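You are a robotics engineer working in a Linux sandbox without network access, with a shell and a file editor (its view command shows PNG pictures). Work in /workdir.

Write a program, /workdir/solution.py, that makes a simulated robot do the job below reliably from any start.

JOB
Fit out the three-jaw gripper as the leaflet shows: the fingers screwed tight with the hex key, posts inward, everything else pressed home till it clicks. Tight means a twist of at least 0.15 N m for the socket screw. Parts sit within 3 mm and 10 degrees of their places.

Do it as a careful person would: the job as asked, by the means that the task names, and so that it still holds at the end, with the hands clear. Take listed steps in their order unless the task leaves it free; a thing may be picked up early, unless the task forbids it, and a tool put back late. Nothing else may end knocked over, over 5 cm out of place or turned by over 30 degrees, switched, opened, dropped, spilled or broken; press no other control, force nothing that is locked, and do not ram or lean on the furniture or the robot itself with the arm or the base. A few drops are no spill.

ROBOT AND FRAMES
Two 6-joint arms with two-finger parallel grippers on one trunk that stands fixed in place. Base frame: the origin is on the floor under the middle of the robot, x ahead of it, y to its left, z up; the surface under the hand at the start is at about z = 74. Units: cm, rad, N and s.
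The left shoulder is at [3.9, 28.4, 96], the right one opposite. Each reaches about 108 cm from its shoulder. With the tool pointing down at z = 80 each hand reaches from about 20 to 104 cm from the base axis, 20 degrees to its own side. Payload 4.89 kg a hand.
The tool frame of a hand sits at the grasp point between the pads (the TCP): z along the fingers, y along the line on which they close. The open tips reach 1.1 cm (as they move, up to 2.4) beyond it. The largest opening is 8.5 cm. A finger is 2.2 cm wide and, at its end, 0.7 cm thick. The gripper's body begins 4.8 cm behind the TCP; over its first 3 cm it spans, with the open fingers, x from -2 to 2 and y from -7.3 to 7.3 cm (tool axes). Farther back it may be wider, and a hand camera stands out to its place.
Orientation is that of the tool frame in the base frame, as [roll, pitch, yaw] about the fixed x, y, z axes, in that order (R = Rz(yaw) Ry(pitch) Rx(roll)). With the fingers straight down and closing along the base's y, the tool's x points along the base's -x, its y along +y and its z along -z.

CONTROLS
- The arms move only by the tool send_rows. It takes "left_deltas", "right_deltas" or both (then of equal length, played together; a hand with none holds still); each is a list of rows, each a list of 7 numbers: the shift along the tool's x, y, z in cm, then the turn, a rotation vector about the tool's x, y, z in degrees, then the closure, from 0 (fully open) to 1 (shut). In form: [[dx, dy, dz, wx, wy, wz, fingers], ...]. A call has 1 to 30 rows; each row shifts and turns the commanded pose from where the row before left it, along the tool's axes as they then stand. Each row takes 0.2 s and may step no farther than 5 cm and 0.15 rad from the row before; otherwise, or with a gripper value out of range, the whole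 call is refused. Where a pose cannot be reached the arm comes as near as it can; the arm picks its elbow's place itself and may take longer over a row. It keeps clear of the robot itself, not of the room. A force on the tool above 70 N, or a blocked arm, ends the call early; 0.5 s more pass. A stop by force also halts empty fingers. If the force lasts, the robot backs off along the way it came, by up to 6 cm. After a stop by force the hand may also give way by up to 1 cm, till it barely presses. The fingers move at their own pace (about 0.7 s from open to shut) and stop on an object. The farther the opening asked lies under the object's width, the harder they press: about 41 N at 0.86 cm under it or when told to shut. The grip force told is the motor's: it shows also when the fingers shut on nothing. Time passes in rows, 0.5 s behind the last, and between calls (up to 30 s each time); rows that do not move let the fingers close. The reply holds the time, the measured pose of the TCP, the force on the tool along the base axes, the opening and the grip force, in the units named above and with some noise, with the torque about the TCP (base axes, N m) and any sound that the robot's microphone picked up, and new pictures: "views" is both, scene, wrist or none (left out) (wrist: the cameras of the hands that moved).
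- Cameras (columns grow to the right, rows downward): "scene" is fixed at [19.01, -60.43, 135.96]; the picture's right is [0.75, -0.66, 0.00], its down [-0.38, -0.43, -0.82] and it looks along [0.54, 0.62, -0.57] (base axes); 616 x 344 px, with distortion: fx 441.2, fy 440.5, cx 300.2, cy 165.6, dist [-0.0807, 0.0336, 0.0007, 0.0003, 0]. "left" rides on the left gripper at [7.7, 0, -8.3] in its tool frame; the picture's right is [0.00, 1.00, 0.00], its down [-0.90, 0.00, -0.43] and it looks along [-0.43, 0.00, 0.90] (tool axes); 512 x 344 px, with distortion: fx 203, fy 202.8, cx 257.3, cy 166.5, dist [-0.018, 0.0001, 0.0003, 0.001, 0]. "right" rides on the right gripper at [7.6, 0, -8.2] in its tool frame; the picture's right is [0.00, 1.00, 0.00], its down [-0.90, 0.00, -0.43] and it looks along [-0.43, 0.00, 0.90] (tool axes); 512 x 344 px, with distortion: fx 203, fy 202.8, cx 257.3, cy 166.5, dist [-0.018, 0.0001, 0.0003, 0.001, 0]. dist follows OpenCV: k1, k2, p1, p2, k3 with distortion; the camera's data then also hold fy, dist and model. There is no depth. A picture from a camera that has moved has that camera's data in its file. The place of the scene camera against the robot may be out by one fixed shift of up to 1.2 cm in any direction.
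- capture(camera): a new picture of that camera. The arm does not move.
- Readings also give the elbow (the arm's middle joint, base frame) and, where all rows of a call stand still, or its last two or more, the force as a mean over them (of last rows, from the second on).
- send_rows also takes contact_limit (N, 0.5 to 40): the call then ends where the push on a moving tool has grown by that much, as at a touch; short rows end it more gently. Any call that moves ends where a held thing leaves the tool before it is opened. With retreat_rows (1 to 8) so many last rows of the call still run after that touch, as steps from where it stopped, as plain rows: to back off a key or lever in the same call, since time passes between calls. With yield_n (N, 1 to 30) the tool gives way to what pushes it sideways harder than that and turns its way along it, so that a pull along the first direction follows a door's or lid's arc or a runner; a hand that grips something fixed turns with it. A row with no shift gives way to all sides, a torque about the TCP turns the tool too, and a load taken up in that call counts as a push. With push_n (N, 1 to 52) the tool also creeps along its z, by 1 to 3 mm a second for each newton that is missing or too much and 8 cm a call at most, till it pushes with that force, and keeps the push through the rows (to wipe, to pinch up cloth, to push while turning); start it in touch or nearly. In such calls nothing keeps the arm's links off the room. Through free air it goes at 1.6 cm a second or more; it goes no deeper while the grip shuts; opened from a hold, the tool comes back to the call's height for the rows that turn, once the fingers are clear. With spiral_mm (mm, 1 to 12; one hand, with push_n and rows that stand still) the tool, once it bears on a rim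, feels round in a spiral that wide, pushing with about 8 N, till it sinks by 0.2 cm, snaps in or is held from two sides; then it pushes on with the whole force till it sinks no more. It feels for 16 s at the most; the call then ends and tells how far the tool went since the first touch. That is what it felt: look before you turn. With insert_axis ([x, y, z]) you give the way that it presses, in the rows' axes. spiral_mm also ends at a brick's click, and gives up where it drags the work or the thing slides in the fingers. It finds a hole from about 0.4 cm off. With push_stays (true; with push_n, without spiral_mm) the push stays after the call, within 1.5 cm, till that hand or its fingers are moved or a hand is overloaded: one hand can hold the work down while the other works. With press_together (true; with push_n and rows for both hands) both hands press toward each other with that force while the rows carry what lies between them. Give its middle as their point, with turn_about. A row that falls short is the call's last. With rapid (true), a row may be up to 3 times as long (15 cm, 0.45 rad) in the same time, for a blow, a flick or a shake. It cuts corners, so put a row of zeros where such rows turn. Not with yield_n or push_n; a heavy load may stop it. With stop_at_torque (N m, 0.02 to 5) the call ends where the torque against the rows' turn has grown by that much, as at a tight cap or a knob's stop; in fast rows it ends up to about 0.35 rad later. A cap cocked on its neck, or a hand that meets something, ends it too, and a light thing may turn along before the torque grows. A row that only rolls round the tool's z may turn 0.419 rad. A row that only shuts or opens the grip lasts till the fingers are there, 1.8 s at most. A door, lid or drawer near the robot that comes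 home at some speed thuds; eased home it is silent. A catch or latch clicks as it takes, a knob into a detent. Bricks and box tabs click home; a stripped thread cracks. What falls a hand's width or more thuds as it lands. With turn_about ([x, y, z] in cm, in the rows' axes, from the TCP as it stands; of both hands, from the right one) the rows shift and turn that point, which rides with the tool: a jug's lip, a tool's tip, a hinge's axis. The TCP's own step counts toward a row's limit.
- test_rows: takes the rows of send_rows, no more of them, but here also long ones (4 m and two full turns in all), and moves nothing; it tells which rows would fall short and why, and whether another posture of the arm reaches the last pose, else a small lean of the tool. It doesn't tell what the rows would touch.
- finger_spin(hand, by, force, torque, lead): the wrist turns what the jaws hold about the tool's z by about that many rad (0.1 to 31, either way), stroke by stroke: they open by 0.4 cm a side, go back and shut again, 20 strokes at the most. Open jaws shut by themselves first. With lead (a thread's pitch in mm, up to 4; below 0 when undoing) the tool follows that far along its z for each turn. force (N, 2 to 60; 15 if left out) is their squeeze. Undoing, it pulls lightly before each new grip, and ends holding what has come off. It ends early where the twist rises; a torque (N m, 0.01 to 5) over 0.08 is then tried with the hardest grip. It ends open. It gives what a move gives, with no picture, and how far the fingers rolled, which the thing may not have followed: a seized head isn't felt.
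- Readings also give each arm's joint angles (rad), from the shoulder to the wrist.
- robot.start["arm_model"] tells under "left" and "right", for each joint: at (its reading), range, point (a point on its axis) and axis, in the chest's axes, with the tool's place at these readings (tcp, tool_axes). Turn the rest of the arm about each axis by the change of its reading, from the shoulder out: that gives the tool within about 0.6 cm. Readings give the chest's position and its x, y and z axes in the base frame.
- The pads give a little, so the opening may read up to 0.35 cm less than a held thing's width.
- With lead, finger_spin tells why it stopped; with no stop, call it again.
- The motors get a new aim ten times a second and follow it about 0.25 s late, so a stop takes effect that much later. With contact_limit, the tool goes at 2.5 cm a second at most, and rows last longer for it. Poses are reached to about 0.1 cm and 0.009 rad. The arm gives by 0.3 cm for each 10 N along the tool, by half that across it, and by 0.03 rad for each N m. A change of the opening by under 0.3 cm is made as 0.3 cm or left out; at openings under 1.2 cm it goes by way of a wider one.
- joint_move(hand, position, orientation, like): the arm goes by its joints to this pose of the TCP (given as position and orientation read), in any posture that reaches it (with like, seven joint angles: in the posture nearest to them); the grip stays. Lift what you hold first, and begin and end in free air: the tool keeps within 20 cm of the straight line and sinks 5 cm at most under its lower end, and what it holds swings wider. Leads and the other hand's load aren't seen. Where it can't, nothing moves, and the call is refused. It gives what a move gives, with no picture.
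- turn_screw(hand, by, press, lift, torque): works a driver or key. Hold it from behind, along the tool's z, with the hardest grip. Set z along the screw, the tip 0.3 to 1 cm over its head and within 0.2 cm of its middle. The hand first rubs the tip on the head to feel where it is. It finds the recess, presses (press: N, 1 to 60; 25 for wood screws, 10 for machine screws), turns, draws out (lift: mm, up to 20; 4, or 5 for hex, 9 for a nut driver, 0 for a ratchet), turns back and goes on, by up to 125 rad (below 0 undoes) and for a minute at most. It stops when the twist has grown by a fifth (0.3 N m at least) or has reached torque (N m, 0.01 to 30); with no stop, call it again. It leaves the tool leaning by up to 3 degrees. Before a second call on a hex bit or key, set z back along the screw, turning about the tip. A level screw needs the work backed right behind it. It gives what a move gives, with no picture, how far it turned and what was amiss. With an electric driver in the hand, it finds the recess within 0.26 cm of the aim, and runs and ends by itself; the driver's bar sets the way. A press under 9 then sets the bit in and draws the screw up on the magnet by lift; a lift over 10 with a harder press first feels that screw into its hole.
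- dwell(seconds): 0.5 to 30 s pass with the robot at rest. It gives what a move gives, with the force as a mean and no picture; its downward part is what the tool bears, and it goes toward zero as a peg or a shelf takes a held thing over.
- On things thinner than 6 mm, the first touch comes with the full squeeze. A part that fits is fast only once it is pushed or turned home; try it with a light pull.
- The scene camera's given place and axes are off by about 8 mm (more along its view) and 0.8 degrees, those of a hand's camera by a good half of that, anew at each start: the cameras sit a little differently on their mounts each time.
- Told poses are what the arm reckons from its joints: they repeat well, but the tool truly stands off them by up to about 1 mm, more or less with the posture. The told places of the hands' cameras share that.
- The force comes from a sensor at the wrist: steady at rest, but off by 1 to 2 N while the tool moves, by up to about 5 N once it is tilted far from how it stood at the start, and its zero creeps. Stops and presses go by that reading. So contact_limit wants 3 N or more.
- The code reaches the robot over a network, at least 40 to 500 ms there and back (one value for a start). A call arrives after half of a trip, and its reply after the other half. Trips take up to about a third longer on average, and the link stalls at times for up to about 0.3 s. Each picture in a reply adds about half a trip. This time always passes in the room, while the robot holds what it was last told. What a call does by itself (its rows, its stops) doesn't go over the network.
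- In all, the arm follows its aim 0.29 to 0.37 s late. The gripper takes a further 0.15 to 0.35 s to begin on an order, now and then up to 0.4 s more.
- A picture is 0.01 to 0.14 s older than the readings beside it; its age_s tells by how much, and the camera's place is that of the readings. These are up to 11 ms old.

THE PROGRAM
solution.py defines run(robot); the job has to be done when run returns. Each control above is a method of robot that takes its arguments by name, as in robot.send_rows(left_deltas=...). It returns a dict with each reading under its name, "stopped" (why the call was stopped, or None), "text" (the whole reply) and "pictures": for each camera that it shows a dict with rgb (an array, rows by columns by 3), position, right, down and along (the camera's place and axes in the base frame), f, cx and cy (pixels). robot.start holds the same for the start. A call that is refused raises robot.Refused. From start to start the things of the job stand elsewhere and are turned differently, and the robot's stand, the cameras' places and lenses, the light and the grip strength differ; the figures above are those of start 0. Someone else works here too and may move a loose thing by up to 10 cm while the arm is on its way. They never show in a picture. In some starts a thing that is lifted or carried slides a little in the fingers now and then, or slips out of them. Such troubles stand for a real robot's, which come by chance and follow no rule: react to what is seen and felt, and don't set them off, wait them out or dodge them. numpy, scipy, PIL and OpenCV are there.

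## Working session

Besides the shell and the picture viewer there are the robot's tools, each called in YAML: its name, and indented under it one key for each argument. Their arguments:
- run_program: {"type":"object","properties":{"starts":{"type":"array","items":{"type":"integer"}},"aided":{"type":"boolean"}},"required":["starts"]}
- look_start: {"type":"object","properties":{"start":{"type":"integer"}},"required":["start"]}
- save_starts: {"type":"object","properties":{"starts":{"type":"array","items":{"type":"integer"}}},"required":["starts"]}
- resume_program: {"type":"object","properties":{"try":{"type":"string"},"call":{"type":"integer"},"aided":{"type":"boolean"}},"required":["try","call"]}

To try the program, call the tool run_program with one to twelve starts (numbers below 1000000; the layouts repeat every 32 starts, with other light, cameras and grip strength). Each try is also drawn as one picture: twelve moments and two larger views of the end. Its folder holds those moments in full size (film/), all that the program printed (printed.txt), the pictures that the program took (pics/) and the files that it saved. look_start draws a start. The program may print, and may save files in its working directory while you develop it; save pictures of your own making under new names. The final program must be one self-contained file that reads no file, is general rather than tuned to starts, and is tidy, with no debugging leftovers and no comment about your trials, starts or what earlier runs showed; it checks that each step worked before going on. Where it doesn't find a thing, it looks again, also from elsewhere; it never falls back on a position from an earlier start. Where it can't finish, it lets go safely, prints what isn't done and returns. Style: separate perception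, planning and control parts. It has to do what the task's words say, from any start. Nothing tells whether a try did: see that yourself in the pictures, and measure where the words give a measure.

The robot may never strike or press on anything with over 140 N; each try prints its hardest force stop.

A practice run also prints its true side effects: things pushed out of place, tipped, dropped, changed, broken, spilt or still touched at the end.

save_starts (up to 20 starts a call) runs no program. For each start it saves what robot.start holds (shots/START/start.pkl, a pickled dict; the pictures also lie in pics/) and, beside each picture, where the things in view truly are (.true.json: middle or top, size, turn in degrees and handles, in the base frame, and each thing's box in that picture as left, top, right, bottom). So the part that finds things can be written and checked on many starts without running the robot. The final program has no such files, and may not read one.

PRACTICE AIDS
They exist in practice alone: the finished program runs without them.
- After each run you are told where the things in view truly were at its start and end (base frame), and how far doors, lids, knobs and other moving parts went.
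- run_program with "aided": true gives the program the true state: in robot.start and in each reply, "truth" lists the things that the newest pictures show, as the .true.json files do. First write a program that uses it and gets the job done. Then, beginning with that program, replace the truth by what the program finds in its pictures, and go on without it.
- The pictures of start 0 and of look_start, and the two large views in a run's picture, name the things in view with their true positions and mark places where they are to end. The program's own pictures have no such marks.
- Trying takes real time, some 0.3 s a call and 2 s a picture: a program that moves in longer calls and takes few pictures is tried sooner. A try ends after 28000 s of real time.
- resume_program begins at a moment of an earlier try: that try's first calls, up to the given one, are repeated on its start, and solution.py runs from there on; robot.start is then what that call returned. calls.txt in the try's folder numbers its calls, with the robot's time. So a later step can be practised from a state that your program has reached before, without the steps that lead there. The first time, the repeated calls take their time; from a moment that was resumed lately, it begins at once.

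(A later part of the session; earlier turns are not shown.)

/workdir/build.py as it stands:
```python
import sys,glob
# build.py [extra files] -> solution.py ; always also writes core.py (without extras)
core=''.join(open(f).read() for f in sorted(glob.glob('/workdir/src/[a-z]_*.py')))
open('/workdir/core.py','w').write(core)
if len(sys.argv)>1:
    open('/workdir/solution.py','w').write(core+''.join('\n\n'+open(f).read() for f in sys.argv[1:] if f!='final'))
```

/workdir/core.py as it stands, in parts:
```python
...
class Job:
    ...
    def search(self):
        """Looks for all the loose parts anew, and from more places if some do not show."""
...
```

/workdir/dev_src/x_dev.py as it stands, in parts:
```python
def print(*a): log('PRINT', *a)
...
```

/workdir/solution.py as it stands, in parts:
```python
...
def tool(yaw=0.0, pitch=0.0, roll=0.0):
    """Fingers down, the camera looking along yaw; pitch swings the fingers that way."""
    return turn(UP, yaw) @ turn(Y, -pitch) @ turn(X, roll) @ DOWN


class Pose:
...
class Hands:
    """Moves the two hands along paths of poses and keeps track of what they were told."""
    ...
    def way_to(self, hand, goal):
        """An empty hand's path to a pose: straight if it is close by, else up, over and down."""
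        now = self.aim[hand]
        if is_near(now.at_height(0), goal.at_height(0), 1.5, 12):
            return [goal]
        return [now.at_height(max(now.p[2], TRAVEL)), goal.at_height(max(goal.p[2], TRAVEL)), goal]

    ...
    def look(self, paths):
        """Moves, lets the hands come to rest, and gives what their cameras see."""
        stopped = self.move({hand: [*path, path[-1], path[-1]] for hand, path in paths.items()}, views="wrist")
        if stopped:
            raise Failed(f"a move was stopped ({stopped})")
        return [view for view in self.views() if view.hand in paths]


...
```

```bash
cd /workdir; cat runs/0*/log.txt | grep -o ">>.*" | sed 's/[0-9.]\+/N/g' | cut -c1-110 | sort | uniq -c | sort -rn | head -30; cat dev_src/x_rec.py; cat dev_src/x_dev.py; cat dev_src/x_all.py
```

```text
   3198 >> stopped in row N (right hand): the force on the tool changed by as much as was asked; the commanded pose no
   1754 >> taken
   1358 >> stopped in row N (left hand): the force on the tool changed by as much as was asked; the commanded pose now
    289 >> heard: snap
    178 >> stopped in row N (right hand): the torque grew by the amount asked; the commanded pose is now the measured 
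     86 >> the right tool went since the first touch: [-N, N, -N] / stopped in row N (right hand): it sank and bears a
     79 >> the right tool went since the first touch: [N, N, -N] / stopped in row N (right hand): it sank and bears ag
     61 >> heard: thud
     56 >> the right tool went since the first touch: [-N, -N, -N] / stopped in row N (right hand): it sank and bears 
     44 >> the right tool went since the first touch: [N, N, -N] / heard: snap / stopped in row N (right hand): it san
     44 >> the right tool went since the first touch: [-N, -N, -N] / heard: snap / stopped in row N (right hand): it s
     41 >> the right tool went since the first touch: [-N, -N, N] / stopped in row N (right hand): it sank and bears a
     35 >> ['stops so far: N, the hardest at N N']
     31 >> the left tool went since the first touch: [-N, N, -N] / stopped in row N (left hand): it sank and bears aga
     28 >> the right tool went since the first touch: [N, -N, -N] / stopped in row N (right hand): it sank and bears a
     28 >> stopped in row N (right hand): the held thing left the tool; the commanded pose is now the measured one
     25 >> the right tool went since the first touch: [N, -N, -N] / heard: snap / stopped in row N (right hand): it sa
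     24 >> the left tool went since the first touch: [N, -N, -N] / heard: snap / stopped in row N (left hand): it sank
     23 >> the left tool went since the first touch: [-N, N, -N] / heard: snap / stopped in row N (left hand): it sank
     23 >> stopped in row N (left hand): the held thing left the tool; the commanded pose is now the measured one
     19 >> the right tool went since the first touch: [N, N, N] / stopped in row N (right hand): it sank and bears aga
     18 >> the right tool went since the first touch: [-N, N, -N] / heard: snap / stopped in row N (right hand): it sa
     18 >> the left tool went since the first touch: [N, N, -N] / stopped in row N (left hand): it sank and bears agai
     17 >> the left tool went since the first touch: [-N, -N, -N] / stopped in row N (left hand): it sank and bears ag
     17 >> ['stopped in row N (right hand): touch; ']
     16 >> the right tool went since the first touch: [N, -N, -N]
     15 >> the right tool went since the first touch: [N, N, -N]
     15 >> the left tool went since the first touch: [N, -N, -N] / stopped in row N (left hand): it sank and bears aga
     14 >> stopped in row N (right hand): the force on the tool passed its limit at N N (the readings are from after t
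     13 >> ["stopped in row N (left hand): the force on the tool changed by as much as was asked; the commanded pose n
import pickle, time, traceback
LOG = open('log.txt', 'w')
def log(*a): LOG.write(' '.join(map(str, a)) + '\n'); LOG.flush()
class Recorder:
    def __init__(s, robot):
        s.r = robot; s.start = robot.start; s.Refused = robot.Refused; s.n = 0; s.tag = ''; s.file = open('data.pkl', 'wb'); s.npic = 0
        s.keep(robot.start); s.truth = robot.start.get('truth')
    def keep(s, r):
        if r.get('pictures'):
            pickle.dump((s.tag, s.n, r), s.file); s.file.flush(); s.npic += 1
            s.truth = r.get('truth')
    def __getattr__(s, name):
        def call(**kw):
            r = getattr(s.r, name)(**kw); s.n += 1
            hs = [h for h in SIDE if h + '_deltas' in kw or kw.get('hand') == h]
            opt = {k: v for k, v in kw.items() if not k.endswith('_deltas') and v != 'none'}
            t = f"#{s.n} {name if name != 'send_rows' else ''} t={r.get('clock')} {opt}"
            for h in hs:
                if h + '_position' in r:
                    R = Rotation.from_euler('xyz', r[h + '_orientation']).as_matrix(); le, ya = lean_and_yaw(h, Pose(r[h + '_position'], R))
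                    t += f" | {h[0]}[{len(kw.get(h + '_deltas', []))}] {r[h + '_position']} lean{np.round(le[:2], 1).tolist()} yaw{ya:.1f} F{r[h + '_wrist_force']} Tz{r[h + '_torque'][2]} g{r[h + '_finger_gap']}/{r[h + '_gripper_force']}"
            extra = [l[:230] for l in r.get('text', '').split('\n') if not l.startswith(('stops so far', 'clock', 'left', 'right', 'chest', 'picture')) and l.strip()]
            if r.get('pictures'): t += f' PIC{s.npic}'
            log(t, ('\n      >> ' + ' / '.join(extra)) if extra else '')
            s.keep(r)
            return r
        return call
NAME = {'key': KEY, 'blue': BLUE, 'red': RED, 'pusher': PUSHER, 'pad': PAD, 'finger': FINGER, 'pin': PIN, 'screw': SCREW}
def kind_of(t):
    w = t['name'].split(); return NAME.get(w[-1]) or (NAME.get(w[0]) if w[-1] == 'coupling' else None)
def print(*a): log('PRINT', *a)
class Dev(Job):
    def true(s, kind, p):
        c = [t for t in s.robot.truth or [] if kind_of(t) is (KEY if kind is LOOSE_KEY else kind)]
        return min(c, key=lambda t: norm(vec(*t['centre']) - p)) if c else None
    def tell(s, tag, kind, p):
        t = s.true(kind, p)
        log('TRUE', tag, kind.name, np.round(s.bench.frame.local(p), 1), *(('err', np.round(p - t['centre'], 2), 'yaw', t['yaw'], 'tilt', t['tilt']) if t else ('unseen',)))
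    def sight(s, part, hand, pose):
        s.robot.tag = 'sight ' + part.kind.name
        same = super().sight(part, hand, pose); s.tell(f'sight same={same} q={part.quality:.2f} {part.posture} head={heading(part.axis):.0f}', part.kind, part.pose.p); return same
    def peek(s, hand, tag):
        s.robot.tag = tag; s.hands.reply = dict(s.hands.reply); s.robot.capture(camera=hand)
    def hand_over(s, giver):
        h = super().hand_over(giver); kind, held = s.held[h]; s.peek(h, 'in hand ' + kind.name); P = s.hands.pose(h); t = s.true(kind, P.p)
        log('HELD', kind.name, t and (np.round(P.local(vec(*t['centre'])) - held.p, 2), t['tilt'])); return h
    def press_home(s, hand, kind, place, R):
        proud = super().press_home(hand, kind, place, R); s.peek(hand, 'mounted ' + kind.name); s.tell(f'pressed proud={proud:.2f}', kind, (s.bench.frame @ place).p); return proud
    def mount(s, kind, place):
        log('=====', kind.name); super().mount(kind, place)
    def take_stock(s, views):
        ok = super().take_stock(views); log('STOCK', ok, ' '.join(f"{p.kind.name[:3]}{p.quality * 100:.0f}{'' if p.usable else p.posture}" for p in s.bench.parts)); return ok
    def search(s):
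        s.robot.tag = 'search'; super().search()
    def get_bearings(s):
        s.robot.tag = 'bearings'; super().get_bearings()
        log('FRAME', {h: f.p.round(2) for h, f in s.bench.fixtures.items()})
        pickle.dump({h: (f.p, f.R, s.hands.mount[h].p, s.hands.mount[h].R, 1) for h, f in s.bench.fixtures.items()}, open('cal.pkl', 'wb'))
    def gauge_key(s, hand):
        s.robot.tag = 'gauge'; super().gauge_key(hand); log('TIP', (s.held[hand][1] @ KEY_TIP).round(2).tolist())
    def drive(s, hand, place):
        r = super().drive(hand, place); log('DRIVE', r[0], round(r[1], 2)); return r
    def tighten(s, place):
        log('===== tighten'); super().tighten(place); s.peek(first(s.held), 'tight'); s.tell('tight', SCREW, (s.bench.frame @ place).p)
    def stand_key(s, hand):
        log('===== key back'); s.robot.tag = 'holder'; super().stand_key(hand)
    def lay_down(s, hand):
        kind, held = s.held[hand]; log('LAY', kind.name, 'off', round(float(lean_to_lay(kind, held.R)[1]))); super().lay_down(hand)
    def close_on(s, grip):
        log('GRIP', grip.hand, grip.part.kind.name, grip.part.posture, 'ready', grip.ready, 'held', grip.held.p.round(2), 'w', round(grip.width, 2), round(grip.opening, 2)); super().close_on(grip)
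    def recover(s):
        log('===== recover'); super().recover()
def run(robot):
    robot = Recorder(robot); job = Dev(robot); t0 = time.time()
    try: left = job.work(); log('LEFT', left); __builtins__['print']('left', len(left)) if isinstance(__builtins__, dict) else None
    except Exception: log(traceback.format_exc())
    finally: log('real', time.time() - t0, 'cpu', time.process_time())
```

```bash
cd /workdir; python3 - <<'EOF'
import numpy as np
for d in ('runs/037_start149',):
    T=[float(l.split()[1]) for l in open(d+'/calls.txt') if l[0].isdigit()]
    dt=np.diff([0]+T)
    import os
    pics=sorted(os.listdir(d+'/pics'))
    print([p[:-4] for p in pics if p.endswith('png')])
    print(' '.join(f'{i+1}:{x:.1f}' for i,x in enumerate(dt)))
EOF
```

```text
['000_left', '000_right', '000_scene', '001_left', '001_right', '002_left', '002_right', '004_left', '004_right', '005_left', '005_right', '008_left', '010_left', '011_left', '013_left', '016_right', '017_right', '019_right', '020_right', '024_left', '041_right', '042_right', '057_right', '069_right', '098_left', '125_right', '154_left', '182_left', '224_right', '265_left', '292_right', '303_right', '330_right', '347_right', '364_right', '381_right', '382_right', '407_left', '434_left', '459_right', '467_right', '591_right', '596_right', '616_right', '635_right', '655_right']
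1:3.5 2:3.1 3:3.0 4:3.1 5:3.8 6:4.4 7:2.5 8:2.5 9:2.5 10:9.1 11:4.2 12:2.5 13:2.5 14:2.5 15:22.6 16:5.4 17:1.8 18:4.4 19:1.1 20:1.8 21:2.0 22:3.4 23:3.1 24:1.2 25:1.5 26:1.8 27:4.7 28:5.2 29:4.0 30:3.8 31:4.4 32:1.2 33:1.7 34:1.8 35:4.2 36:3.3 37:1.2 38:1.6 39:1.7 40:4.3 41:2.0 42:3.9 43:1.8 44:1.5 45:3.6 46:3.5 47:1.2 48:1.5 49:1.8 50:3.2 51:3.2 52:3.9 53:1.8 54:1.3 55:5.1 56:1.1 57:4.4 58:2.6 59:1.5 60:1.6 61:5.4 62:3.1 63:2.0 64:2.6 65:12.0 66:1.5 67:1.6 68:1.3 69:2.0 70:3.0 71:1.8 72:1.5 73:5.6 74:1.7 75:4.0 76:1.8 77:1.3 78:7.1 79:4.6 80:2.5 81:1.8 82:1.5 83:5.4 84:3.2 85:2.2 86:2.4 87:5.7 88:1.6 89:1.5 90:1.4 91:1.6 92:2.9 93:1.7 94:1.8 95:1.5 96:3.8 97:1.7 98:3.9 99:1.8 100:1.4 101:4.2 102:4.1 103:2.6 104:2.4 105:1.6 106:5.4 107:3.2 108:1.3 109:2.6 110:3.5 111:1.6 112:1.5 113:1.4 114:1.8 115:3.4 116:1.7 117:1.8 118:1.7 119:1.8 120:1.6 121:3.6 122:1.7 123:4.4 124:1.1 125:1.8 126:1.3 127:5.3 128:1.2 129:4.9 130:2.6 131:1.6 132:1.5 133:5.4 134:3.2 135:2.2 136:2.7 137:11.9 138:1.6 139:1.6 140:1.3 141:1.8 142:3.1 143:1.8 144:1.6 145:4.1 146:3.8 147:1.6 148:4.4 149:1.1 150:1.8 151:1.3 152:6.1 153:5.2 154:2.5 155:1.8 156:1.6 157:5.3 158:3.3 159:1.4 160:2.8 161:3.0 162:1.5 163:1.6 164:1.4 165:1.7 166:3.4 167:1.7 168:1.8 169:1.8 170:1.7 171:1.6 172:1.6 173:1.1 174:3.6 175:1.8 176:3.8 177:1.3 178:6.2 179:3.4 180:1.1 181:1.6 182:1.7 183:7.2 184:1.9 185:1.7 186:4.4 187:1.2 188:1.6 189:1.3 190:3.1 191:3.7 192:1.6 193:2.5 194:1.8 195:1.6 196:5.3 197:3.2 198:2.2 199:2.2 200:3.8 201:1.5 202:1.6 203:1.3 204:1.8 205:3.3 206:1.8 207:1.8 208:1.7 209:1.8 210:1.6 211:1.5 212:1.2 213:3.6 214:1.8 215:3.8 216:1.3 217:3.6 218:3.8 219:1.2 220:1.5 221:1.8 222:4.6 223:1.7 224:4.3 225:1.2 226:1.7 227:1.4 228:5.3 229:1.1 230:4.6 231:1.6 232:2.5 233:1.8 234:1.6 235:5.3 236:3.2 237:1.6 238:3.0 239:9.6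 240:1.6 241:1.6 242:1.3 243:1.8 244:3.1 245:1.8 246:1.5 247:4.9 248:5.9 249:4.4 250:1.1 251:1.8 252:1.4 253:3.4 254:3.2 255:1.2 256:1.5 257:1.8 258:3.0 259:1.7 260:4.4 261:1.2 262:1.6 263:1.3 264:4.3 265:3.9 266:2.6 267:1.8 268:1.7 269:5.4 270:3.2 271:1.5 272:2.4 273:3.7 274:1.4 275:1.5 276:1.4 277:1.5 278:3.3 279:1.8 280:1.5 281:3.5 282:1.6 283:5.1 284:1.7 285:4.0 286:1.5 287:1.4 288:3.8 289:1.6 290:2.6 291:18.4 292:2.4 293:1.5 294:1.4 295:1.7 296:3.4 297:1.8 298:1.5 299:4.7 300:1.7 301:4.0 302:1.7 303:1.4 304:3.0 305:2.2 306:2.6 307:7.6 308:1.6 309:1.5 310:1.4 311:1.8 312:3.6 313:1.7 314:1.6 315:3.0 316:1.7 317:4.0 318:1.7 319:1.4 320:2.8 321:1.6 322:2.4 323:7.0 324:1.5 325:1.6 326:1.3 327:1.8 328:3.4 329:1.8 330:1.6 331:4.4 332:3.9 333:1.7 334:4.4 335:1.2 336:1.6 337:1.3 338:4.9 339:1.4 340:4.3 341:1.6 342:2.6 343:1.5 344:1.6 345:5.1 346:3.4 347:2.8 348:3.5 349:1.5 350:1.6 351:1.3 352:1.6 353:3.6 354:1.7 355:1.6 356:4.2 357:1.8 358:4.3 359:1.1 360:1.8 361:1.4 362:6.8 363:1.2 364:4.8 365:1.6 366:2.5 367:1.8 368:1.6 369:5.1 370:5.0 371:2.2 372:2.3 373:6.3 374:1.5 375:1.6 376:1.3 377:1.6 378:3.4 379:1.7 380:1.6 381:4.0 382:3.2 383:1.7 384:4.3 385:1.2 386:1.7 387:1.4 388:5.7 389:1.1 390:4.8 391:2.5 392:1.8 393:1.5 394:5.4 395:3.6 396:2.1 397:2.5 398:6.5 399:1.6 400:1.6 401:1.3 402:1.8 403:3.4 404:1.8 405:1.6 406:3.2 407:1.6 408:4.0 409:1.5 410:1.6 411:3.8 412:1.2 413:1.6 414:4.9 415:1.3 416:5.2 417:1.8 418:3.3 419:6.3 420:1.1 421:4.0 422:2.8 423:6.2 424:1.1 425:4.0 426:3.1 427:6.1 428:1.2 429:3.9 430:3.1 431:6.2 432:1.1 433:4.0 434:3.0 435:6.1 436:1.2 437:4.0 438:3.1 439:6.2 440:1.1 441:4.0 442:3.0 443:6.2 444:1.3 445:3.9 446:3.3 447:3.1 448:1.3 449:1.4 450:1.3 451:1.5 452:1.6 453:1.3 454:4.6 455:1.8 456:3.3 457:6.2 458:1.3 459:4.0 460:3.0 461:6.1 462:1.2 463:4.0 464:3.2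 465:6.3 466:1.1 467:4.0 468:3.1 469:6.2 470:1.1 471:4.0 472:3.1 473:6.2 474:1.2 475:3.9 476:3.0 477:6.3 478:1.1 479:4.0 480:3.2 481:6.2 482:1.1 483:4.0 484:3.0 485:3.1 486:1.4 487:1.4 488:1.3 489:1.5 490:1.4 491:1.5 492:1.4 493:4.4 494:1.8 495:3.4 496:6.1 497:1.2 498:4.3 499:2.8 500:6.2 501:1.1 502:4.0 503:3.2 504:6.3 505:1.2 506:3.9 507:3.0 508:6.3 509:1.2 510:4.2 511:3.1 512:6.2 513:1.1 514:4.0 515:2.9 516:6.2 517:1.2 518:3.9 519:2.9 520:6.2 521:1.1 522:4.0 523:3.0 524:2.8 525:1.3 526:1.4 527:1.3 528:1.4 529:1.5 530:1.4 531:4.0 532:1.5 533:2.8 534:5.6 535:1.9 536:2.2 537:1.5 538:3.5 539:1.5 540:2.0 541:3.4 542:1.8 543:1.6 544:3.4 545:1.5 546:1.2 547:3.6 548:1.7 549:1.6 550:3.7 551:1.6 552:1.2 553:3.4 554:1.7 555:1.6 556:3.4 557:1.7 558:3.9 559:1.8 560:1.4 561:3.6 562:1.3 563:2.5 564:3.0 565:1.6 566:1.7 567:1.3 568:1.6 569:3.6 570:1.7 571:1.8 572:1.7 573:1.8 574:1.6 575:3.0 576:1.7 577:3.9 578:1.8 579:1.4 580:3.2 581:1.5 582:2.3 583:3.4 584:1.5 585:1.6 586:1.3 587:1.8 588:3.5 589:1.7 590:1.8 591:1.8 592:1.7 593:1.6 594:3.4 595:1.6 596:4.0 597:1.8 598:1.3 599:3.2 600:1.4 601:2.5 602:3.4 603:1.6 604:1.5 605:1.4 606:1.6 607:3.5 608:1.8 609:1.7 610:1.8 611:1.7 612:1.6 613:3.6
```

```bash
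cd /workdir; grep -n -B4 -A1 "passed its limit" runs/0[12][0-9]_*/log.txt runs/03*/log.txt | cut -c1-330 | grep -v "^--" | tail -90
```

```text
runs/026_start36/log.txt:377:PRINT Trouble: a move was stopped (stopped in row 3 (right hand): the force on the tool passed its limit at 78 N (the readings are from after the stop); the commanded pose is now the measured one)
runs/026_start36/log.txt-378-===== recover
runs/026_start36/log.txt-379-#268  t=664.7 {} | r[2] [33.1, -8.93, 82.9] lean[-0.0, -0.6] yaw31.9 F[-1.0, 0.0, -0.6] Tz-0.04 g1.01/38.2 
runs/026_start36/log.txt-380-LAY finger off 0
runs/026_start36/log.txt-381-#269  t=667.0 {} | r[7] [33.23, -8.9, 80.05] lean[0.3, 0.2] yaw32.0 F[-1.8, -0.6, 2.3] Tz-0.04 g1.01/37.7 
runs/026_start36/log.txt:382:      >> stopped in row 7 (right hand): the force on the tool passed its limit at 70 N (the readings are from after the stop); the commanded pose is now the measured one
runs/026_start36/log.txt:383:PRINT Trouble: a move was stopped (stopped in row 7 (right hand): the force on the tool passed its limit at 70 N (the readings are from after the stop); the commanded pose is now the measured one)
runs/026_start36/log.txt-384-===== recover
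runs/026_start36/log.txt-386-LAY finger off 0
runs/026_start36/log.txt-387-#271  t=670.4 {} | r[7] [33.33, -8.8, 79.93] lean[0.6, -0.8] yaw31.9 F[2.4, 1.4, 34.9] Tz-0.02 g1.01/37.5 
runs/026_start36/log.txt-388-#272  t=671.7 {} | r[3] [33.4, -8.69, 79.81] lean[0.7, -0.9] yaw32.0 F[7.1, 8.5, 63.8] Tz-0.02 g1.01/38.1 
runs/026_start36/log.txt-389-#273  t=672.4 {} | r[3] [33.42, -8.73, 79.62] lean[0.5, -0.7] yaw31.9 F[-0.5, 0.0, 0.4] Tz-0.04 g1.01/37.9 
runs/026_start36/log.txt:390:      >> stopped in row 1 (right hand): the force on the tool passed its limit at 70 N (the readings are from after the stop); the commanded pose is now the measured one
runs/026_start36/log.txt:391:PRINT Trouble: a move was stopped (stopped in row 1 (right hand): the force on the tool passed its limit at 70 N (the readings are from after the stop); the commanded pose is now the measured one)
runs/026_start36/log.txt-392-===== recover
runs/026_start36/log.txt-394-LAY finger off 0
runs/026_start36/log.txt-395-#275  t=675.7 {} | r[7] [33.25, -8.87, 79.58] lean[0.6, -0.7] yaw31.9 F[1.0, 0.4, 25.1] Tz-0.08 g1.01/37.7 
runs/026_start36/log.txt-396-#276  t=677.0 {} | r[3] [33.26, -8.86, 79.58] lean[0.4, -0.4] yaw32.1 F[2.4, 4.7, 53.0] Tz-0.2 g1.01/37.8 
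runs/026_start36/log.txt-397-#277  t=678.1 {} | r[3] [33.24, -8.87, 79.59] lean[0.2, -0.4] yaw32.1 F[-1.0, -0.6, 4.0] Tz-0.05 g1.01/37.6 
runs/026_start36/log.txt:398:      >> stopped in row 3 (right hand): the force on the tool passed its limit at 76 N (the readings are from after the stop); the commanded pose is now the measured one
runs/026_start36/log.txt:399:PRINT Trouble: a move was stopped (stopped in row 3 (right hand): the force on the tool passed its limit at 76 N (the readings are from after the stop); the commanded pose is now the measured one)
runs/026_start36/log.txt-400-===== recover
runs/026_start36/log.txt-401-#278  t=679.2 {} | r[2] [33.33, -8.88, 82.52] lean[0.3, -0.3] yaw32.1 F[-0.8, 0.3, -0.4] Tz-0.03 g1.01/38.1 
runs/026_start36/log.txt-402-LAY finger off 0
runs/026_start36/log.txt-403-#279  t=681.6 {} | r[7] [33.11, -9.0, 79.59] lean[0.3, 0.2] yaw32.1 F[-1.0, -0.2, 1.8] Tz-0.04 g1.01/37.9 
runs/026_start36/log.txt:404:      >> stopped in row 7 (right hand): the force on the tool passed its limit at 70 N (the readings are from after the stop); the commanded pose is now the measured one
runs/026_start36/log.txt:405:PRINT Trouble: a move was stopped (stopped in row 7 (right hand): the force on the tool passed its limit at 70 N (the readings are from after the stop); the commanded pose is now the measured one)
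runs/026_start36/log.txt-406-===== recover
runs/026_start36/log.txt-407-#280  t=682.8 {} | r[2] [33.09, -9.03, 82.55] lean[0.3, 0.2] yaw32.1 F[-0.8, 0.5, -0.8] Tz-0.04 g1.01/38.3 
runs/026_start36/log.txt-408-LAY finger off 0
runs/026_start36/log.txt-409-#281  t=685.2 {} | r[7] [33.09, -9.06, 79.57] lean[0.0, 0.4] yaw32.0 F[-1.0, -0.6, -0.2] Tz-0.02 g1.01/37.6 
runs/026_start36/log.txt:410:      >> stopped in row 7 (right hand): the force on the tool passed its limit at 70 N (the readings are from after the stop); the commanded pose is now the measured one
runs/026_start36/log.txt:411:PRINT Trouble: a move was stopped (stopped in row 7 (right hand): the force on the tool passed its limit at 70 N (the readings are from after the stop); the commanded pose is now the measured one)
runs/026_start36/log.txt-412-===== recover
runs/026_start36/log.txt-413-#282  t=686.3 {} | r[2] [33.09, -9.06, 82.62] lean[0.1, 0.3] yaw32.0 F[-1.0, 0.1, -0.4] Tz-0.06 g1.01/37.7 
runs/026_start36/log.txt-414-LAY finger off 0
runs/026_start36/log.txt-415-#283  t=688.7 {} | r[7] [33.0, -9.1, 79.57] lean[-0.0, 0.4] yaw31.9 F[-1.5, 0.3, 1.4] Tz-0.03 g1.01/37.7 
runs/026_start36/log.txt:416:      >> stopped in row 7 (right hand): the force on the tool passed its limit at 70 N (the readings are from after the stop); the commanded pose is now the measured one
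runs/026_start36/log.txt:417:PRINT Trouble: a move was stopped (stopped in row 7 (right hand): the force on the tool passed its limit at 70 N (the readings are from after the stop); the commanded pose is now the measured one)
runs/026_start36/log.txt-418-===== recover
runs/026_start36/log.txt-419-#284  t=689.8 {} | r[2] [33.07, -9.04, 82.58] lean[-0.1, 0.5] yaw31.9 F[-0.7, -0.6, -0.3] Tz-0.05 g1.01/37.9 
runs/026_start36/log.txt-420-LAY finger off 0
runs/026_start36/log.txt-421-#285  t=692.2 {} | r[7] [33.07, -9.07, 79.57] lean[-0.1, 0.3] yaw31.9 F[-1.2, -0.1, 1.2] Tz-0.03 g1.01/37.8 
runs/026_start36/log.txt:422:      >> stopped in row 7 (right hand): the force on the tool passed its limit at 70 N (the readings are from after the stop); the commanded pose is now the measured one
runs/026_start36/log.txt:423:PRINT Trouble: a move was stopped (stopped in row 7 (right hand): the force on the tool passed its limit at 70 N (the readings are from after the stop); the commanded pose is now the measured one)
runs/026_start36/log.txt-424-===== recover
runs/026_start36/log.txt-425-#286  t=693.3 {} | r[2] [33.04, -9.07, 82.57] lean[-0.2, 0.4] yaw31.9 F[-0.7, 0.1, -0.1] Tz-0.05 g1.01/37.8 
runs/026_start36/log.txt-426-LAY finger off 0
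runs/026_start36/log.txt-427-#287  t=695.7 {} | r[7] [33.05, -9.07, 79.57] lean[-0.5, 0.5] yaw32.0 F[-1.1, -0.2, 1.9] Tz-0.03 g1.01/37.5 
runs/026_start36/log.txt:428:      >> stopped in row 7 (right hand): the force on the tool passed its limit at 70 N (the readings are from after the stop); the commanded pose is now the measured one
runs/026_start36/log.txt:429:PRINT Trouble: a move was stopped (stopped in row 7 (right hand): the force on the tool passed its limit at 70 N (the readings are from after the stop); the commanded pose is now the measured one)
runs/026_start36/log.txt-430-===== recover
runs/026_start36/log.txt-432-LAY finger off 0
runs/026_start36/log.txt-433-#289  t=699.0 {} | r[7] [33.17, -8.9, 79.55] lean[0.1, -0.0] yaw31.9 F[-1.3, -0.9, 25.8] Tz-0.09 g1.01/37.6 
runs/026_start36/log.txt-434-#290  t=700.3 {} | r[3] [33.16, -8.91, 79.56] lean[0.4, -0.2] yaw31.9 F[-0.9, 0.5, 52.0] Tz-0.02 g1.01/37.8 
runs/026_start36/log.txt-435-#291  t=701.4 {} | r[3] [33.27, -8.87, 79.58] lean[0.4, -0.5] yaw31.9 F[-0.2, -1.7, 4.3] Tz-0.02 g1.01/37.6 
runs/026_start36/log.txt:436:      >> stopped in row 3 (right hand): the force on the tool passed its limit at 75 N (the readings are from after the stop); the commanded pose is now the measured one
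runs/026_start36/log.txt:437:PRINT Trouble: a move was stopped (stopped in row 3 (right hand): the force on the tool passed its limit at 75 N (the readings are from after the stop); the commanded pose is now the measured one)
runs/026_start36/log.txt-438-===== recover
runs/026_start36/log.txt-440-LAY finger off 0
runs/026_start36/log.txt-441-#293  t=704.8 {} | r[7] [33.15, -8.97, 79.57] lean[0.5, -0.4] yaw31.9 F[0.9, -1.0, 26.5] Tz-0.1 g1.01/37.7 
runs/026_start36/log.txt-442-#294  t=706.1 {} | r[3] [33.16, -8.95, 79.57] lean[0.0, -0.1] yaw32.0 F[-0.8, -2.7, 52.7] Tz-0.01 g1.01/38.0 
runs/026_start36/log.txt-443-#295  t=707.1 {} | r[3] [33.26, -8.9, 79.57] lean[-0.0, -0.1] yaw32.0 F[-1.0, -0.9, 3.7] Tz-0.03 g1.01/37.9 
runs/026_start36/log.txt:444:      >> stopped in row 3 (right hand): the force on the tool passed its limit at 79 N (the readings are from after the stop); the commanded pose is now the measured one
runs/026_start36/log.txt:445:PRINT Trouble: a move was stopped (stopped in row 3 (right hand): the force on the tool passed its limit at 79 N (the readings are from after the stop); the commanded pose is now the measured one)
runs/026_start36/log.txt-446-===== recover
runs/026_start36/log.txt-448-LAY finger off 0
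runs/026_start36/log.txt-449-#297  t=710.5 {} | r[7] [33.25, -8.94, 79.57] lean[0.2, -0.5] yaw31.9 F[0.7, -0.2, 26.9] Tz-0.11 g1.01/38.2 
runs/026_start36/log.txt-450-#298  t=711.8 {} | r[3] [33.25, -8.94, 79.57] lean[0.2, -0.5] yaw31.9 F[4.2, -1.9, 53.3] Tz-0.01 g1.01/37.7 
runs/026_start36/log.txt-451-#299  t=712.9 {} | r[3] [33.24, -8.93, 79.57] lean[0.1, -0.3] yaw32.0 F[-1.5, 0.0, 3.6] Tz-0.02 g1.01/37.5 
runs/026_start36/log.txt:452:      >> stopped in row 3 (right hand): the force on the tool passed its limit at 77 N (the readings are from after the stop); the commanded pose is now the measured one
runs/026_start36/log.txt-453-#300  t=713.9 {'contact_limit': 4} | r[14] [33.26, -8.92, 79.57] lean[0.1, -0.3] yaw32.0 F[-0.2, 0.3, 3.5] Tz-0.03 g1.01/38.1 
runs/027_start43/log.txt-490-#353  t=854.8 {} | r[3] [60.8, -5.89, 81.37] lean[-0.0, 0.0] yaw111.0 F[1.7, 1.4, -0.7] Tz-0.04 g1.29/28.8 
runs/027_start43/log.txt-491-LAY screw off 1
runs/027_start43/log.txt-492-#354  t=858.9 {} | r[16] [31.43, -16.63, 79.37] lean[3.2, -7.4] yaw22.0 F[2.0, 0.7, -0.3] Tz-0.03 g1.29/28.7 
runs/027_start43/log.txt-493-#355  t=861.7 {'contact_limit': 4} | r[18] [31.52, -16.62, 76.55] lean[3.2, -7.4] yaw22.0 F[1.1, 0.3, 0.1] Tz-0.03 g1.29/28.9 
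runs/027_start43/log.txt:494:      >> stopped in row 12 (right hand): the force on the tool passed its limit at 70 N (the readings are from after the stop); the commanded pose is now the measured one
runs/027_start43/log.txt-495-#356  t=862.8 {} | r[1] [31.52, -16.61, 76.55] lean[3.2, -7.4] yaw22.1 F[1.4, 0.6, -0.7] Tz-0.03 g1.29/28.9 
runs/029_start82/log.txt-99-      >> stopped in row 10 (right hand): the force on the tool changed by as much as was asked; the commanded pose now lies on the row's line, as far along as the tool got
runs/029_start82/log.txt-100-#75  t=238.6 {'push_n': 20} | r[4] [69.62, 9.71, 83.36] lean[0.2, -0.2] yaw30.2 F[-2.6, -1.4, 19.2] Tz0.03 g0.0/21.3 
runs/029_start82/log.txt-101-#76  t=240.2 {'push_n': 34} | r[4] [69.61, 9.72, 83.2] lean[0.2, -0.2] yaw30.2 F[-6.1, -3.1, 34.0] Tz0.0 g0.0/21.1 
runs/029_start82/log.txt-102-#77  t=241.5 {'push_n': 44} | r[4] [69.51, 9.68, 82.79] lean[-0.0, 0.2] yaw30.2 F[-1.6, -1.2, 4.2] Tz0.02 g0.0/21.1 
runs/029_start82/log.txt:103:      >> heard: snap / stopped in row 4 (right hand): the force on the tool passed its limit at 70 N (the readings are from after the stop); the commanded pose is now the measured one
runs/029_start82/log.txt-104-#78  t=242.9 {} | r[3] [69.51, 9.67, 86.73] lean[0.1, -0.1] yaw30.2 F[-0.3, 0.4, 0.6] Tz0.0 g0.0/24.6 
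runs/029_start90/log.txt-85-      >> stopped in row 11 (right hand): the force on the tool changed by as much as was asked; the commanded pose now lies on the row's line, as far along as the tool got
runs/029_start90/log.txt-86-#65  t=216.4 {'push_n': 20} | r[4] [54.67, -0.63, 83.29] lean[0.1, 0.1] yaw-14.9 F[-2.8, -2.7, 19.7] Tz0.02 g0.0/29.1 
runs/029_start90/log.txt-87-#66  t=217.9 {'push_n': 34} | r[4] [54.71, -0.57, 83.26] lean[-0.0, 0.0] yaw-15.0 F[-4.4, -4.9, 33.3] Tz0.0 g0.0/29.1 
runs/029_start90/log.txt-88-#67  t=219.4 {'push_n': 44} | r[4] [54.69, -0.65, 82.81] lean[-0.2, 0.4] yaw-14.9 F[-0.3, -0.4, 4.3] Tz0.02 g0.0/26.3 
runs/029_start90/log.txt:89:      >> heard: snap / stopped in row 4 (right hand): the force on the tool passed its limit at 70 N (the readings are from after the stop); the commanded pose is now the measured one
runs/029_start90/log.txt-90-#68  t=220.7 {} | r[3] [54.63, -0.69, 86.73] lean[-0.2, 0.4] yaw-14.9 F[0.1, -0.5, -0.9] Tz-0.01 g0.0/28.8 
```

```bash
cd /workdir; n=$(grep -n "===== pad" runs/029_start82/log.txt | head -1 | cut -d: -f1); sed -n "$n,\$p" runs/029_start82/log.txt | cut -c1-200 | grep -v "force on the tool changed" | head -50
python3 - <<'EOF'
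import glob,re,collections
C=collections.defaultdict(collections.Counter)
for f in sorted(glob.glob('/workdir/runs/02[789]_*/log.txt')):
    kind=None; last=''
    for l in open(f):
        if l.startswith('====='): kind=l[6:].strip()
        elif l.startswith('#'): last=re.search(r'\{[^}]*\}',l).group(0)
        elif 'snap' in l: C[kind][last]+=1
for k,c in C.items(): print(k,dict(c))
EOF
```

```text
===== pad
#522  t=1351.2 {'views': 'wrist'} | l[15] [71.95, -9.85, 84.77] lean[0.2, 0.1] yaw-29.6 F[-0.9, 0.0, 0.6] Tz0.01 g3.39/0.0 PIC70 
TRUE sight same=True q=0.54 (0, 0) head=0 pad [ -5.6 -21.8   0.9] err [0.03 0.03 0.05] yaw -28.0 tilt 0
GRIP left pad (0, 0) ready True held [0.   0.   1.85] w 1.8 3.39
#523  t=1352.8 {} | l[2] [72.03, -9.79, 81.79] lean[0.2, 0.1] yaw-29.6 F[-0.9, 0.1, 0.9] Tz0.02 g3.39/0.0 
#524  t=1356.5 {'contact_limit': 4} | l[15] [71.97, -9.76, 76.87] lean[0.2, 0.1] yaw-29.6 F[-1.2, 0.4, 0.2] Tz0.02 g3.39/0.0 
#525  t=1357.9 {} | l[1] [71.96, -9.76, 76.87] lean[0.2, 0.1] yaw-29.6 F[-1.3, 0.4, 0.5] Tz0.03 g1.78/30.9 
#526  t=1359.1 {} | l[2] [72.0, -9.77, 79.82] lean[0.2, 0.1] yaw-29.6 F[-1.2, 0.1, -0.2] Tz0.0 g1.78/31.5 
#527  t=1362.4 {} | l[12] [80.29, 12.09, 90.32] lean[0.2, 0.2] yaw-12.2 F[-1.2, 0.2, -0.1] Tz0.0 g1.78/30.8 
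#528  t=1363.5 {'contact_limit': 6} | l[2] [80.25, 12.06, 89.7] lean[-0.1, -0.1] yaw-12.9 F[-1.0, 0.3, 0.5] Tz0.02 g1.78/30.6 
#529  t=1365.7 {'contact_limit': 4} | l[13] [80.37, 12.05, 88.68] lean[-0.2, -0.3] yaw-12.9 F[0.7, -0.1, 0.7] Tz0.01 g1.78/30.9 
#530  t=1369.9 {'push_n': 14, 'spiral_mm': 4} | l[4] [80.42, 12.02, 87.46] lean[-0.2, -0.8] yaw-12.9 F[1.1, 0.2, 2.4] Tz0.02 g1.78/31.1 
      >> the left tool went since the first touch: [0.09, -0.01, -1.22] / heard: snap / stopped in row 4 (left hand): it sank and bears again, or is held from two sides; the commanded pose is now the 
#531  t=1371.5 {} | l[1] [80.42, 12.02, 87.46] lean[-0.2, -0.9] yaw-12.9 F[-0.7, 0.3, 0.8] Tz0.02 g3.01/0.1 
#532  t=1372.9 {} | l[3] [80.39, 12.11, 91.47] lean[-0.2, -0.9] yaw-12.9 F[-1.2, 0.2, -0.1] Tz0.01 g3.01/0.1 
#533  t=1374.1 {} | l[2] [80.39, 12.02, 90.9] lean[-0.2, -0.1] yaw-12.9 F[-1.0, 0.2, 0.7] Tz0.02 g3.01/0.0 
#534  t=1375.7 {} | l[1] [80.38, 12.04, 90.9] lean[-0.2, -0.1] yaw-12.9 F[-1.4, 0.4, 0.5] Tz0.02 g0.0/24.6 
#535  t=1379.1 {'contact_limit': 4} | l[14] [80.38, 12.04, 88.9] lean[-0.2, -0.1] yaw-12.9 F[-1.4, 0.2, 1.7] Tz0.02 g0.0/20.7 
#536  t=1380.7 {'push_n': 20} | l[4] [80.37, 12.03, 88.87] lean[-0.2, -0.4] yaw-12.9 F[-5.4, 1.6, 19.1] Tz0.02 g0.0/20.9 
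#537  t=1382.3 {'push_n': 34} | l[4] [80.37, 12.03, 88.85] lean[-0.2, -0.5] yaw-12.9 F[-9.0, 3.0, 33.6] Tz0.02 g0.0/21.2 
#538  t=1383.8 {'push_n': 44} | l[4] [80.39, 12.01, 88.84] lean[-0.2, -0.5] yaw-12.9 F[-10.8, 3.6, 44.7] Tz0.03 g0.0/20.7 
#539  t=1385.3 {} | l[3] [80.39, 11.99, 90.46] lean[0.2, -0.2] yaw-12.9 F[-1.2, 0.5, -0.4] Tz0.01 g0.0/24.3 
#540 capture t=None {'camera': 'left'} PIC71 
      >> taken
TRUE pressed proud=-0.11 pad [ 2.8  0.  11.6] err [-0.09  0.05  0.  ] yaw -12.0 tilt 0
===== pad
#541  t=1388.4 {'views': 'wrist'} | l[10] [63.64, 9.08, 84.9] lean[0.2, 0.2] yaw-10.0 F[-0.9, 0.4, 0.6] Tz0.02 g3.39/0.0 PIC72 
TRUE sight same=True q=0.53 (0, 0) head=0 pad [-13.9  -3.    0.9] err [ 0.01 -0.03  0.05] yaw -180.0 tilt 0
GRIP left pad (0, 0) ready True held [0.   0.   1.85] w 1.8 3.39
#542  t=1389.9 {} | l[2] [63.63, 9.08, 81.85] lean[0.2, 0.2] yaw-10.0 F[-1.3, 0.1, 0.5] Tz0.02 g3.39/0.1 
#543  t=1393.7 {'contact_limit': 4} | l[15] [63.6, 9.06, 76.91] lean[0.2, 0.2] yaw-10.0 F[-1.0, 0.5, 0.9] Tz0.02 g3.39/0.2 
#544  t=1395.2 {} | l[1] [63.6, 9.06, 76.91] lean[0.2, 0.2] yaw-10.0 F[-1.2, 0.5, 0.7] Tz0.02 g1.75/30.8 
#545  t=1396.5 {} | l[2] [63.61, 9.07, 79.92] lean[0.2, 0.2] yaw-10.0 F[-1.2, 0.3, -0.3] Tz0.0 g1.75/31.0 
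#546  t=1399.1 {} | l[9] [76.16, 14.47, 90.19] lean[0.1, 0.2] yaw-6.7 F[-1.9, 0.6, -0.1] Tz0.02 g1.75/30.8 
#547  t=1400.3 {'contact_limit': 6} | l[2] [76.18, 14.48, 89.6] lean[0.1, 0.1] yaw-6.7 F[-1.4, 0.3, 0.0] Tz0.02 g1.75/31.1 
#548  t=1402.4 {'contact_limit': 4} | l[13] [76.11, 14.46, 88.76] lean[0.2, 0.2] yaw-6.7 F[-0.9, 0.6, 1.1] Tz0.01 g1.75/30.7 
#549  t=1405.9 {'push_n': 14, 'spiral_mm': 4} | l[4] [76.11, 14.54, 87.66] lean[0.1, 0.3] yaw-6.7 F[-1.5, 0.8, 1.9] Tz0.02 g1.75/31.2 
      >> the left tool went since the first touch: [0.0, 0.06, -1.12] / stopped in row 4 (left hand): it sank and bears again, or is held from two sides; the commanded pose is now the measured one
#550  t=1407.5 {} | l[1] [76.08, 14.54, 87.52] lean[0.1, 0.3] yaw-6.7 F[-1.2, 0.2, 0.3] Tz0.02 g3.01/0.0 
#551  t=1408.9 {} | l[3] [76.14, 14.51, 91.54] lean[0.1, 0.3] yaw-6.7 F[-1.4, 0.6, -0.2] Tz0.01 g3.01/0.1 
#552  t=1410.1 {} | l[2] [76.13, 14.5, 90.9] lean[0.1, 0.4] yaw-6.7 F[-1.3, 0.4, 0.4] Tz0.02 g3.01/0.1 
#553  t=1411.5 {} | l[1] [76.12, 14.5, 90.9] lean[0.1, 0.3] yaw-6.7 F[-1.2, 0.1, 0.5] Tz0.02 g0.0/25.0 
#554  t=1414.6 {'contact_limit': 4} | l[14] [76.13, 14.5, 89.02] lean[0.1, 0.3] yaw-6.7 F[-1.0, 0.6, 2.1] Tz0.02 g0.0/20.4 
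#555  t=1416.2 {'push_n': 20} | l[4] [76.13, 14.52, 88.87] lean[0.2, 0.1] yaw-6.7 F[-5.1, 2.1, 19.1] Tz0.02 g0.0/20.4 
      >> heard: snap
#556  t=1417.6 {} | l[3] [76.14, 14.52, 91.94] lean[0.1, 0.3] yaw-6.7 F[-1.3, 0.2, 0.2] Tz0.02 g0.0/24.3 
#557 capture t=None {'camera': 'left'} PIC73 
      >> taken
TRUE pressed proud=-0.08 pad [-1.4  2.4 11.6] err [ 0.   -0.03  0.  ] yaw -176.0 tilt 0
===== pad
blue coupling {"{'push_n': 34}": 20, "{'push_n': 44}": 3}
red coupling {"{'push_n': 34}": 19, "{'push_n': 20}": 3, "{'push_n': 44}": 1}
pusher {"{'push_n': 14, 'spiral_mm': 4}": 4, "{'push_n': 20}": 19}
pin {"{'push_n': 20}": 38, "{'push_n': 14, 'spiral_mm': 4}": 28, "{'contact_limit': 4}": 2, "{'push_n': 34}": 1}
pad {"{'push_n': 14, 'spiral_mm': 4}": 44, "{'push_n': 20}": 22}
```

```bash
cd /workdir; export OMP_NUM_THREADS=1 OPENBLAS_NUM_THREADS=1
cat > dev_src/x_endlook.py <<'EOF'
def run(robot):
    hands = Hands(robot); seen = {}
    for yaw in (0, -90, 90):
        hands.look({"left": hands.way_to("left", Pose([52, 2, 98], tool(yaw)))})
        for t in hands.reply.get("truth") or []:
            seen[t["name"], tuple(np.round(t["centre"]))] = t
    for k in sorted(seen):
        t = seen[k]; print(t["name"], t["centre"], t.get("yaw"), t.get("tilt"))
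EOF
python3 build.py dev_src/x_endlook.py; tail -12 solution.py
```

```text
    left = Job(robot).work()
    print("Not done: " + ", ".join(left) if left else "The gripper is fitted out.")


def run(robot):
    hands = Hands(robot); seen = {}
    for yaw in (0, -90, 90):
        hands.look({"left": hands.way_to("left", Pose([52, 2, 98], tool(yaw)))})
        for t in hands.reply.get("truth") or []:
            seen[t["name"], tuple(np.round(t["centre"]))] = t
    for k in sorted(seen):
        t = seen[k]; print(t["name"], t["centre"], t.get("yaw"), t.get("tilt"))
```

resume_program:
  try: "037_start149"
  call: 613
  aided: true

```text
start 149: the program ran to its end; ended at 1700 s after 3 calls; force stops 1, the hardest at 70 N; side effects: none; picture: runs/038_start149/film.png
truly, at the start (base frame, cm): gripper finger middle [32.1, -18.0, 76.3], turned -75.0 degrees; gripper finger middle [51.9, -13.8, 76.3], turned 85.0 degrees; gripper finger middle [35.9, -3.9, 76.3], turned -82.0 degrees; brass pusher middle [41.8, -12.7, 75.2], turned -16.0 degrees; blue air coupling middle [31.1, -1.2, 74.8], turned 48.0 degrees; red air coupling middle [55.2, 36.1, 74.8], turned -86.0 degrees; dowel pin middle [48.0, 11.7, 74.5], turned 89.0 degrees; dowel pin middle [47.9, -8.6, 74.5], turned -113.0 degrees; dowel pin middle [59.7, 13.8, 74.5], turned -55.0 degrees; socket screw middle [36.2, 11.6, 74.5], turned -158.0 degrees; socket screw middle [50.7, 40.7, 74.5], turned -40.0 degrees; socket screw middle [53.8, -6.3, 75.0], turned -126.0 degrees; orange finger pad middle [60.9, -22.1, 74.9], turned 10.0 degrees; orange finger pad middle [59.7, -10.9, 74.9], turned 127.0 degrees; orange finger pad middle [35.7, -12.5, 74.9], turned 109.0 degrees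; tee-handle hex key middle [50.4, -34.9, 79.5], turned 18.0 degrees
truly, at the end (base frame, cm): gripper finger middle [57.0, 1.9, 83.7], turned 1.0 degrees; gripper finger middle [50.3, 5.8, 83.7], turned 119.0 degrees; gripper finger middle [50.2, -1.9, 83.7], turned -119.0 degrees; brass pusher middle [52.5, 2.0, 81.9], turned -121.0 degrees; blue air coupling middle [44.6, 4.4, 78.6], turned -124.0 degrees; red air coupling middle [44.6, -0.4, 78.6], turned 120.0 degrees; dowel pin middle [57.0, 2.0, 81.4], turned 129.0 degrees; dowel pin middle [50.2, -1.9, 81.4], turned -81.0 degrees; socket screw middle [49.5, 7.3, 81.9], turned 165.0 degrees; socket screw middle [49.5, -3.3, 81.9], turned 126.0 degrees; socket screw middle [58.6, 2.0, 81.9], turned -73.0 degrees; orange finger pad middle [55.4, 1.9, 85.6], turned 37.0 degrees; orange finger pad middle [51.0, 4.4, 85.6], turned 157.0 degrees; orange finger pad middle [51.0, -0.6, 85.6], turned 116.0 degrees; tee-handle hex key middle [50.4, -34.9, 79.5], turned 18.0 degrees; gripper leaflet middle [74.0, 2.4, 87.3], turned -90.0 degrees
blue air coupling [44.6, 4.4, 78.6] -124.0 0
brass pusher [52.5, 2.0, 81.9] -121.0 0
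dowel pin [50.2, -1.9, 81.4] -81.0 2
dowel pin [50.2, 5.9, 81.4] 44.0 2
dowel pin [57.0, 2.0, 81.4] 129.0 2
gripper finger [50.2, -1.9, 83.7] -119.0 0
gripper finger [50.3, 5.8, 83.7] 119.0 0
gripper finger [57.0, 1.9, 83.7] 1.0 0
orange finger pad [51.0, -0.6, 85.6] 116.0 0
orange finger pad [51.0, 4.4, 85.6] 157.0 0
orange finger pad [55.4, 1.9, 85.6] 37.0 0
red air coupling [44.6, -0.4, 78.6] 120.0 0
socket screw [49.5, -3.3, 81.9] 126.0 0
socket screw [49.5, 7.3, 81.9] 165.0 0
socket screw [58.6, 2.0, 81.9] -73.0 0
tee-handle hex key [50.4, -34.9, 79.5] 18.0 0
```

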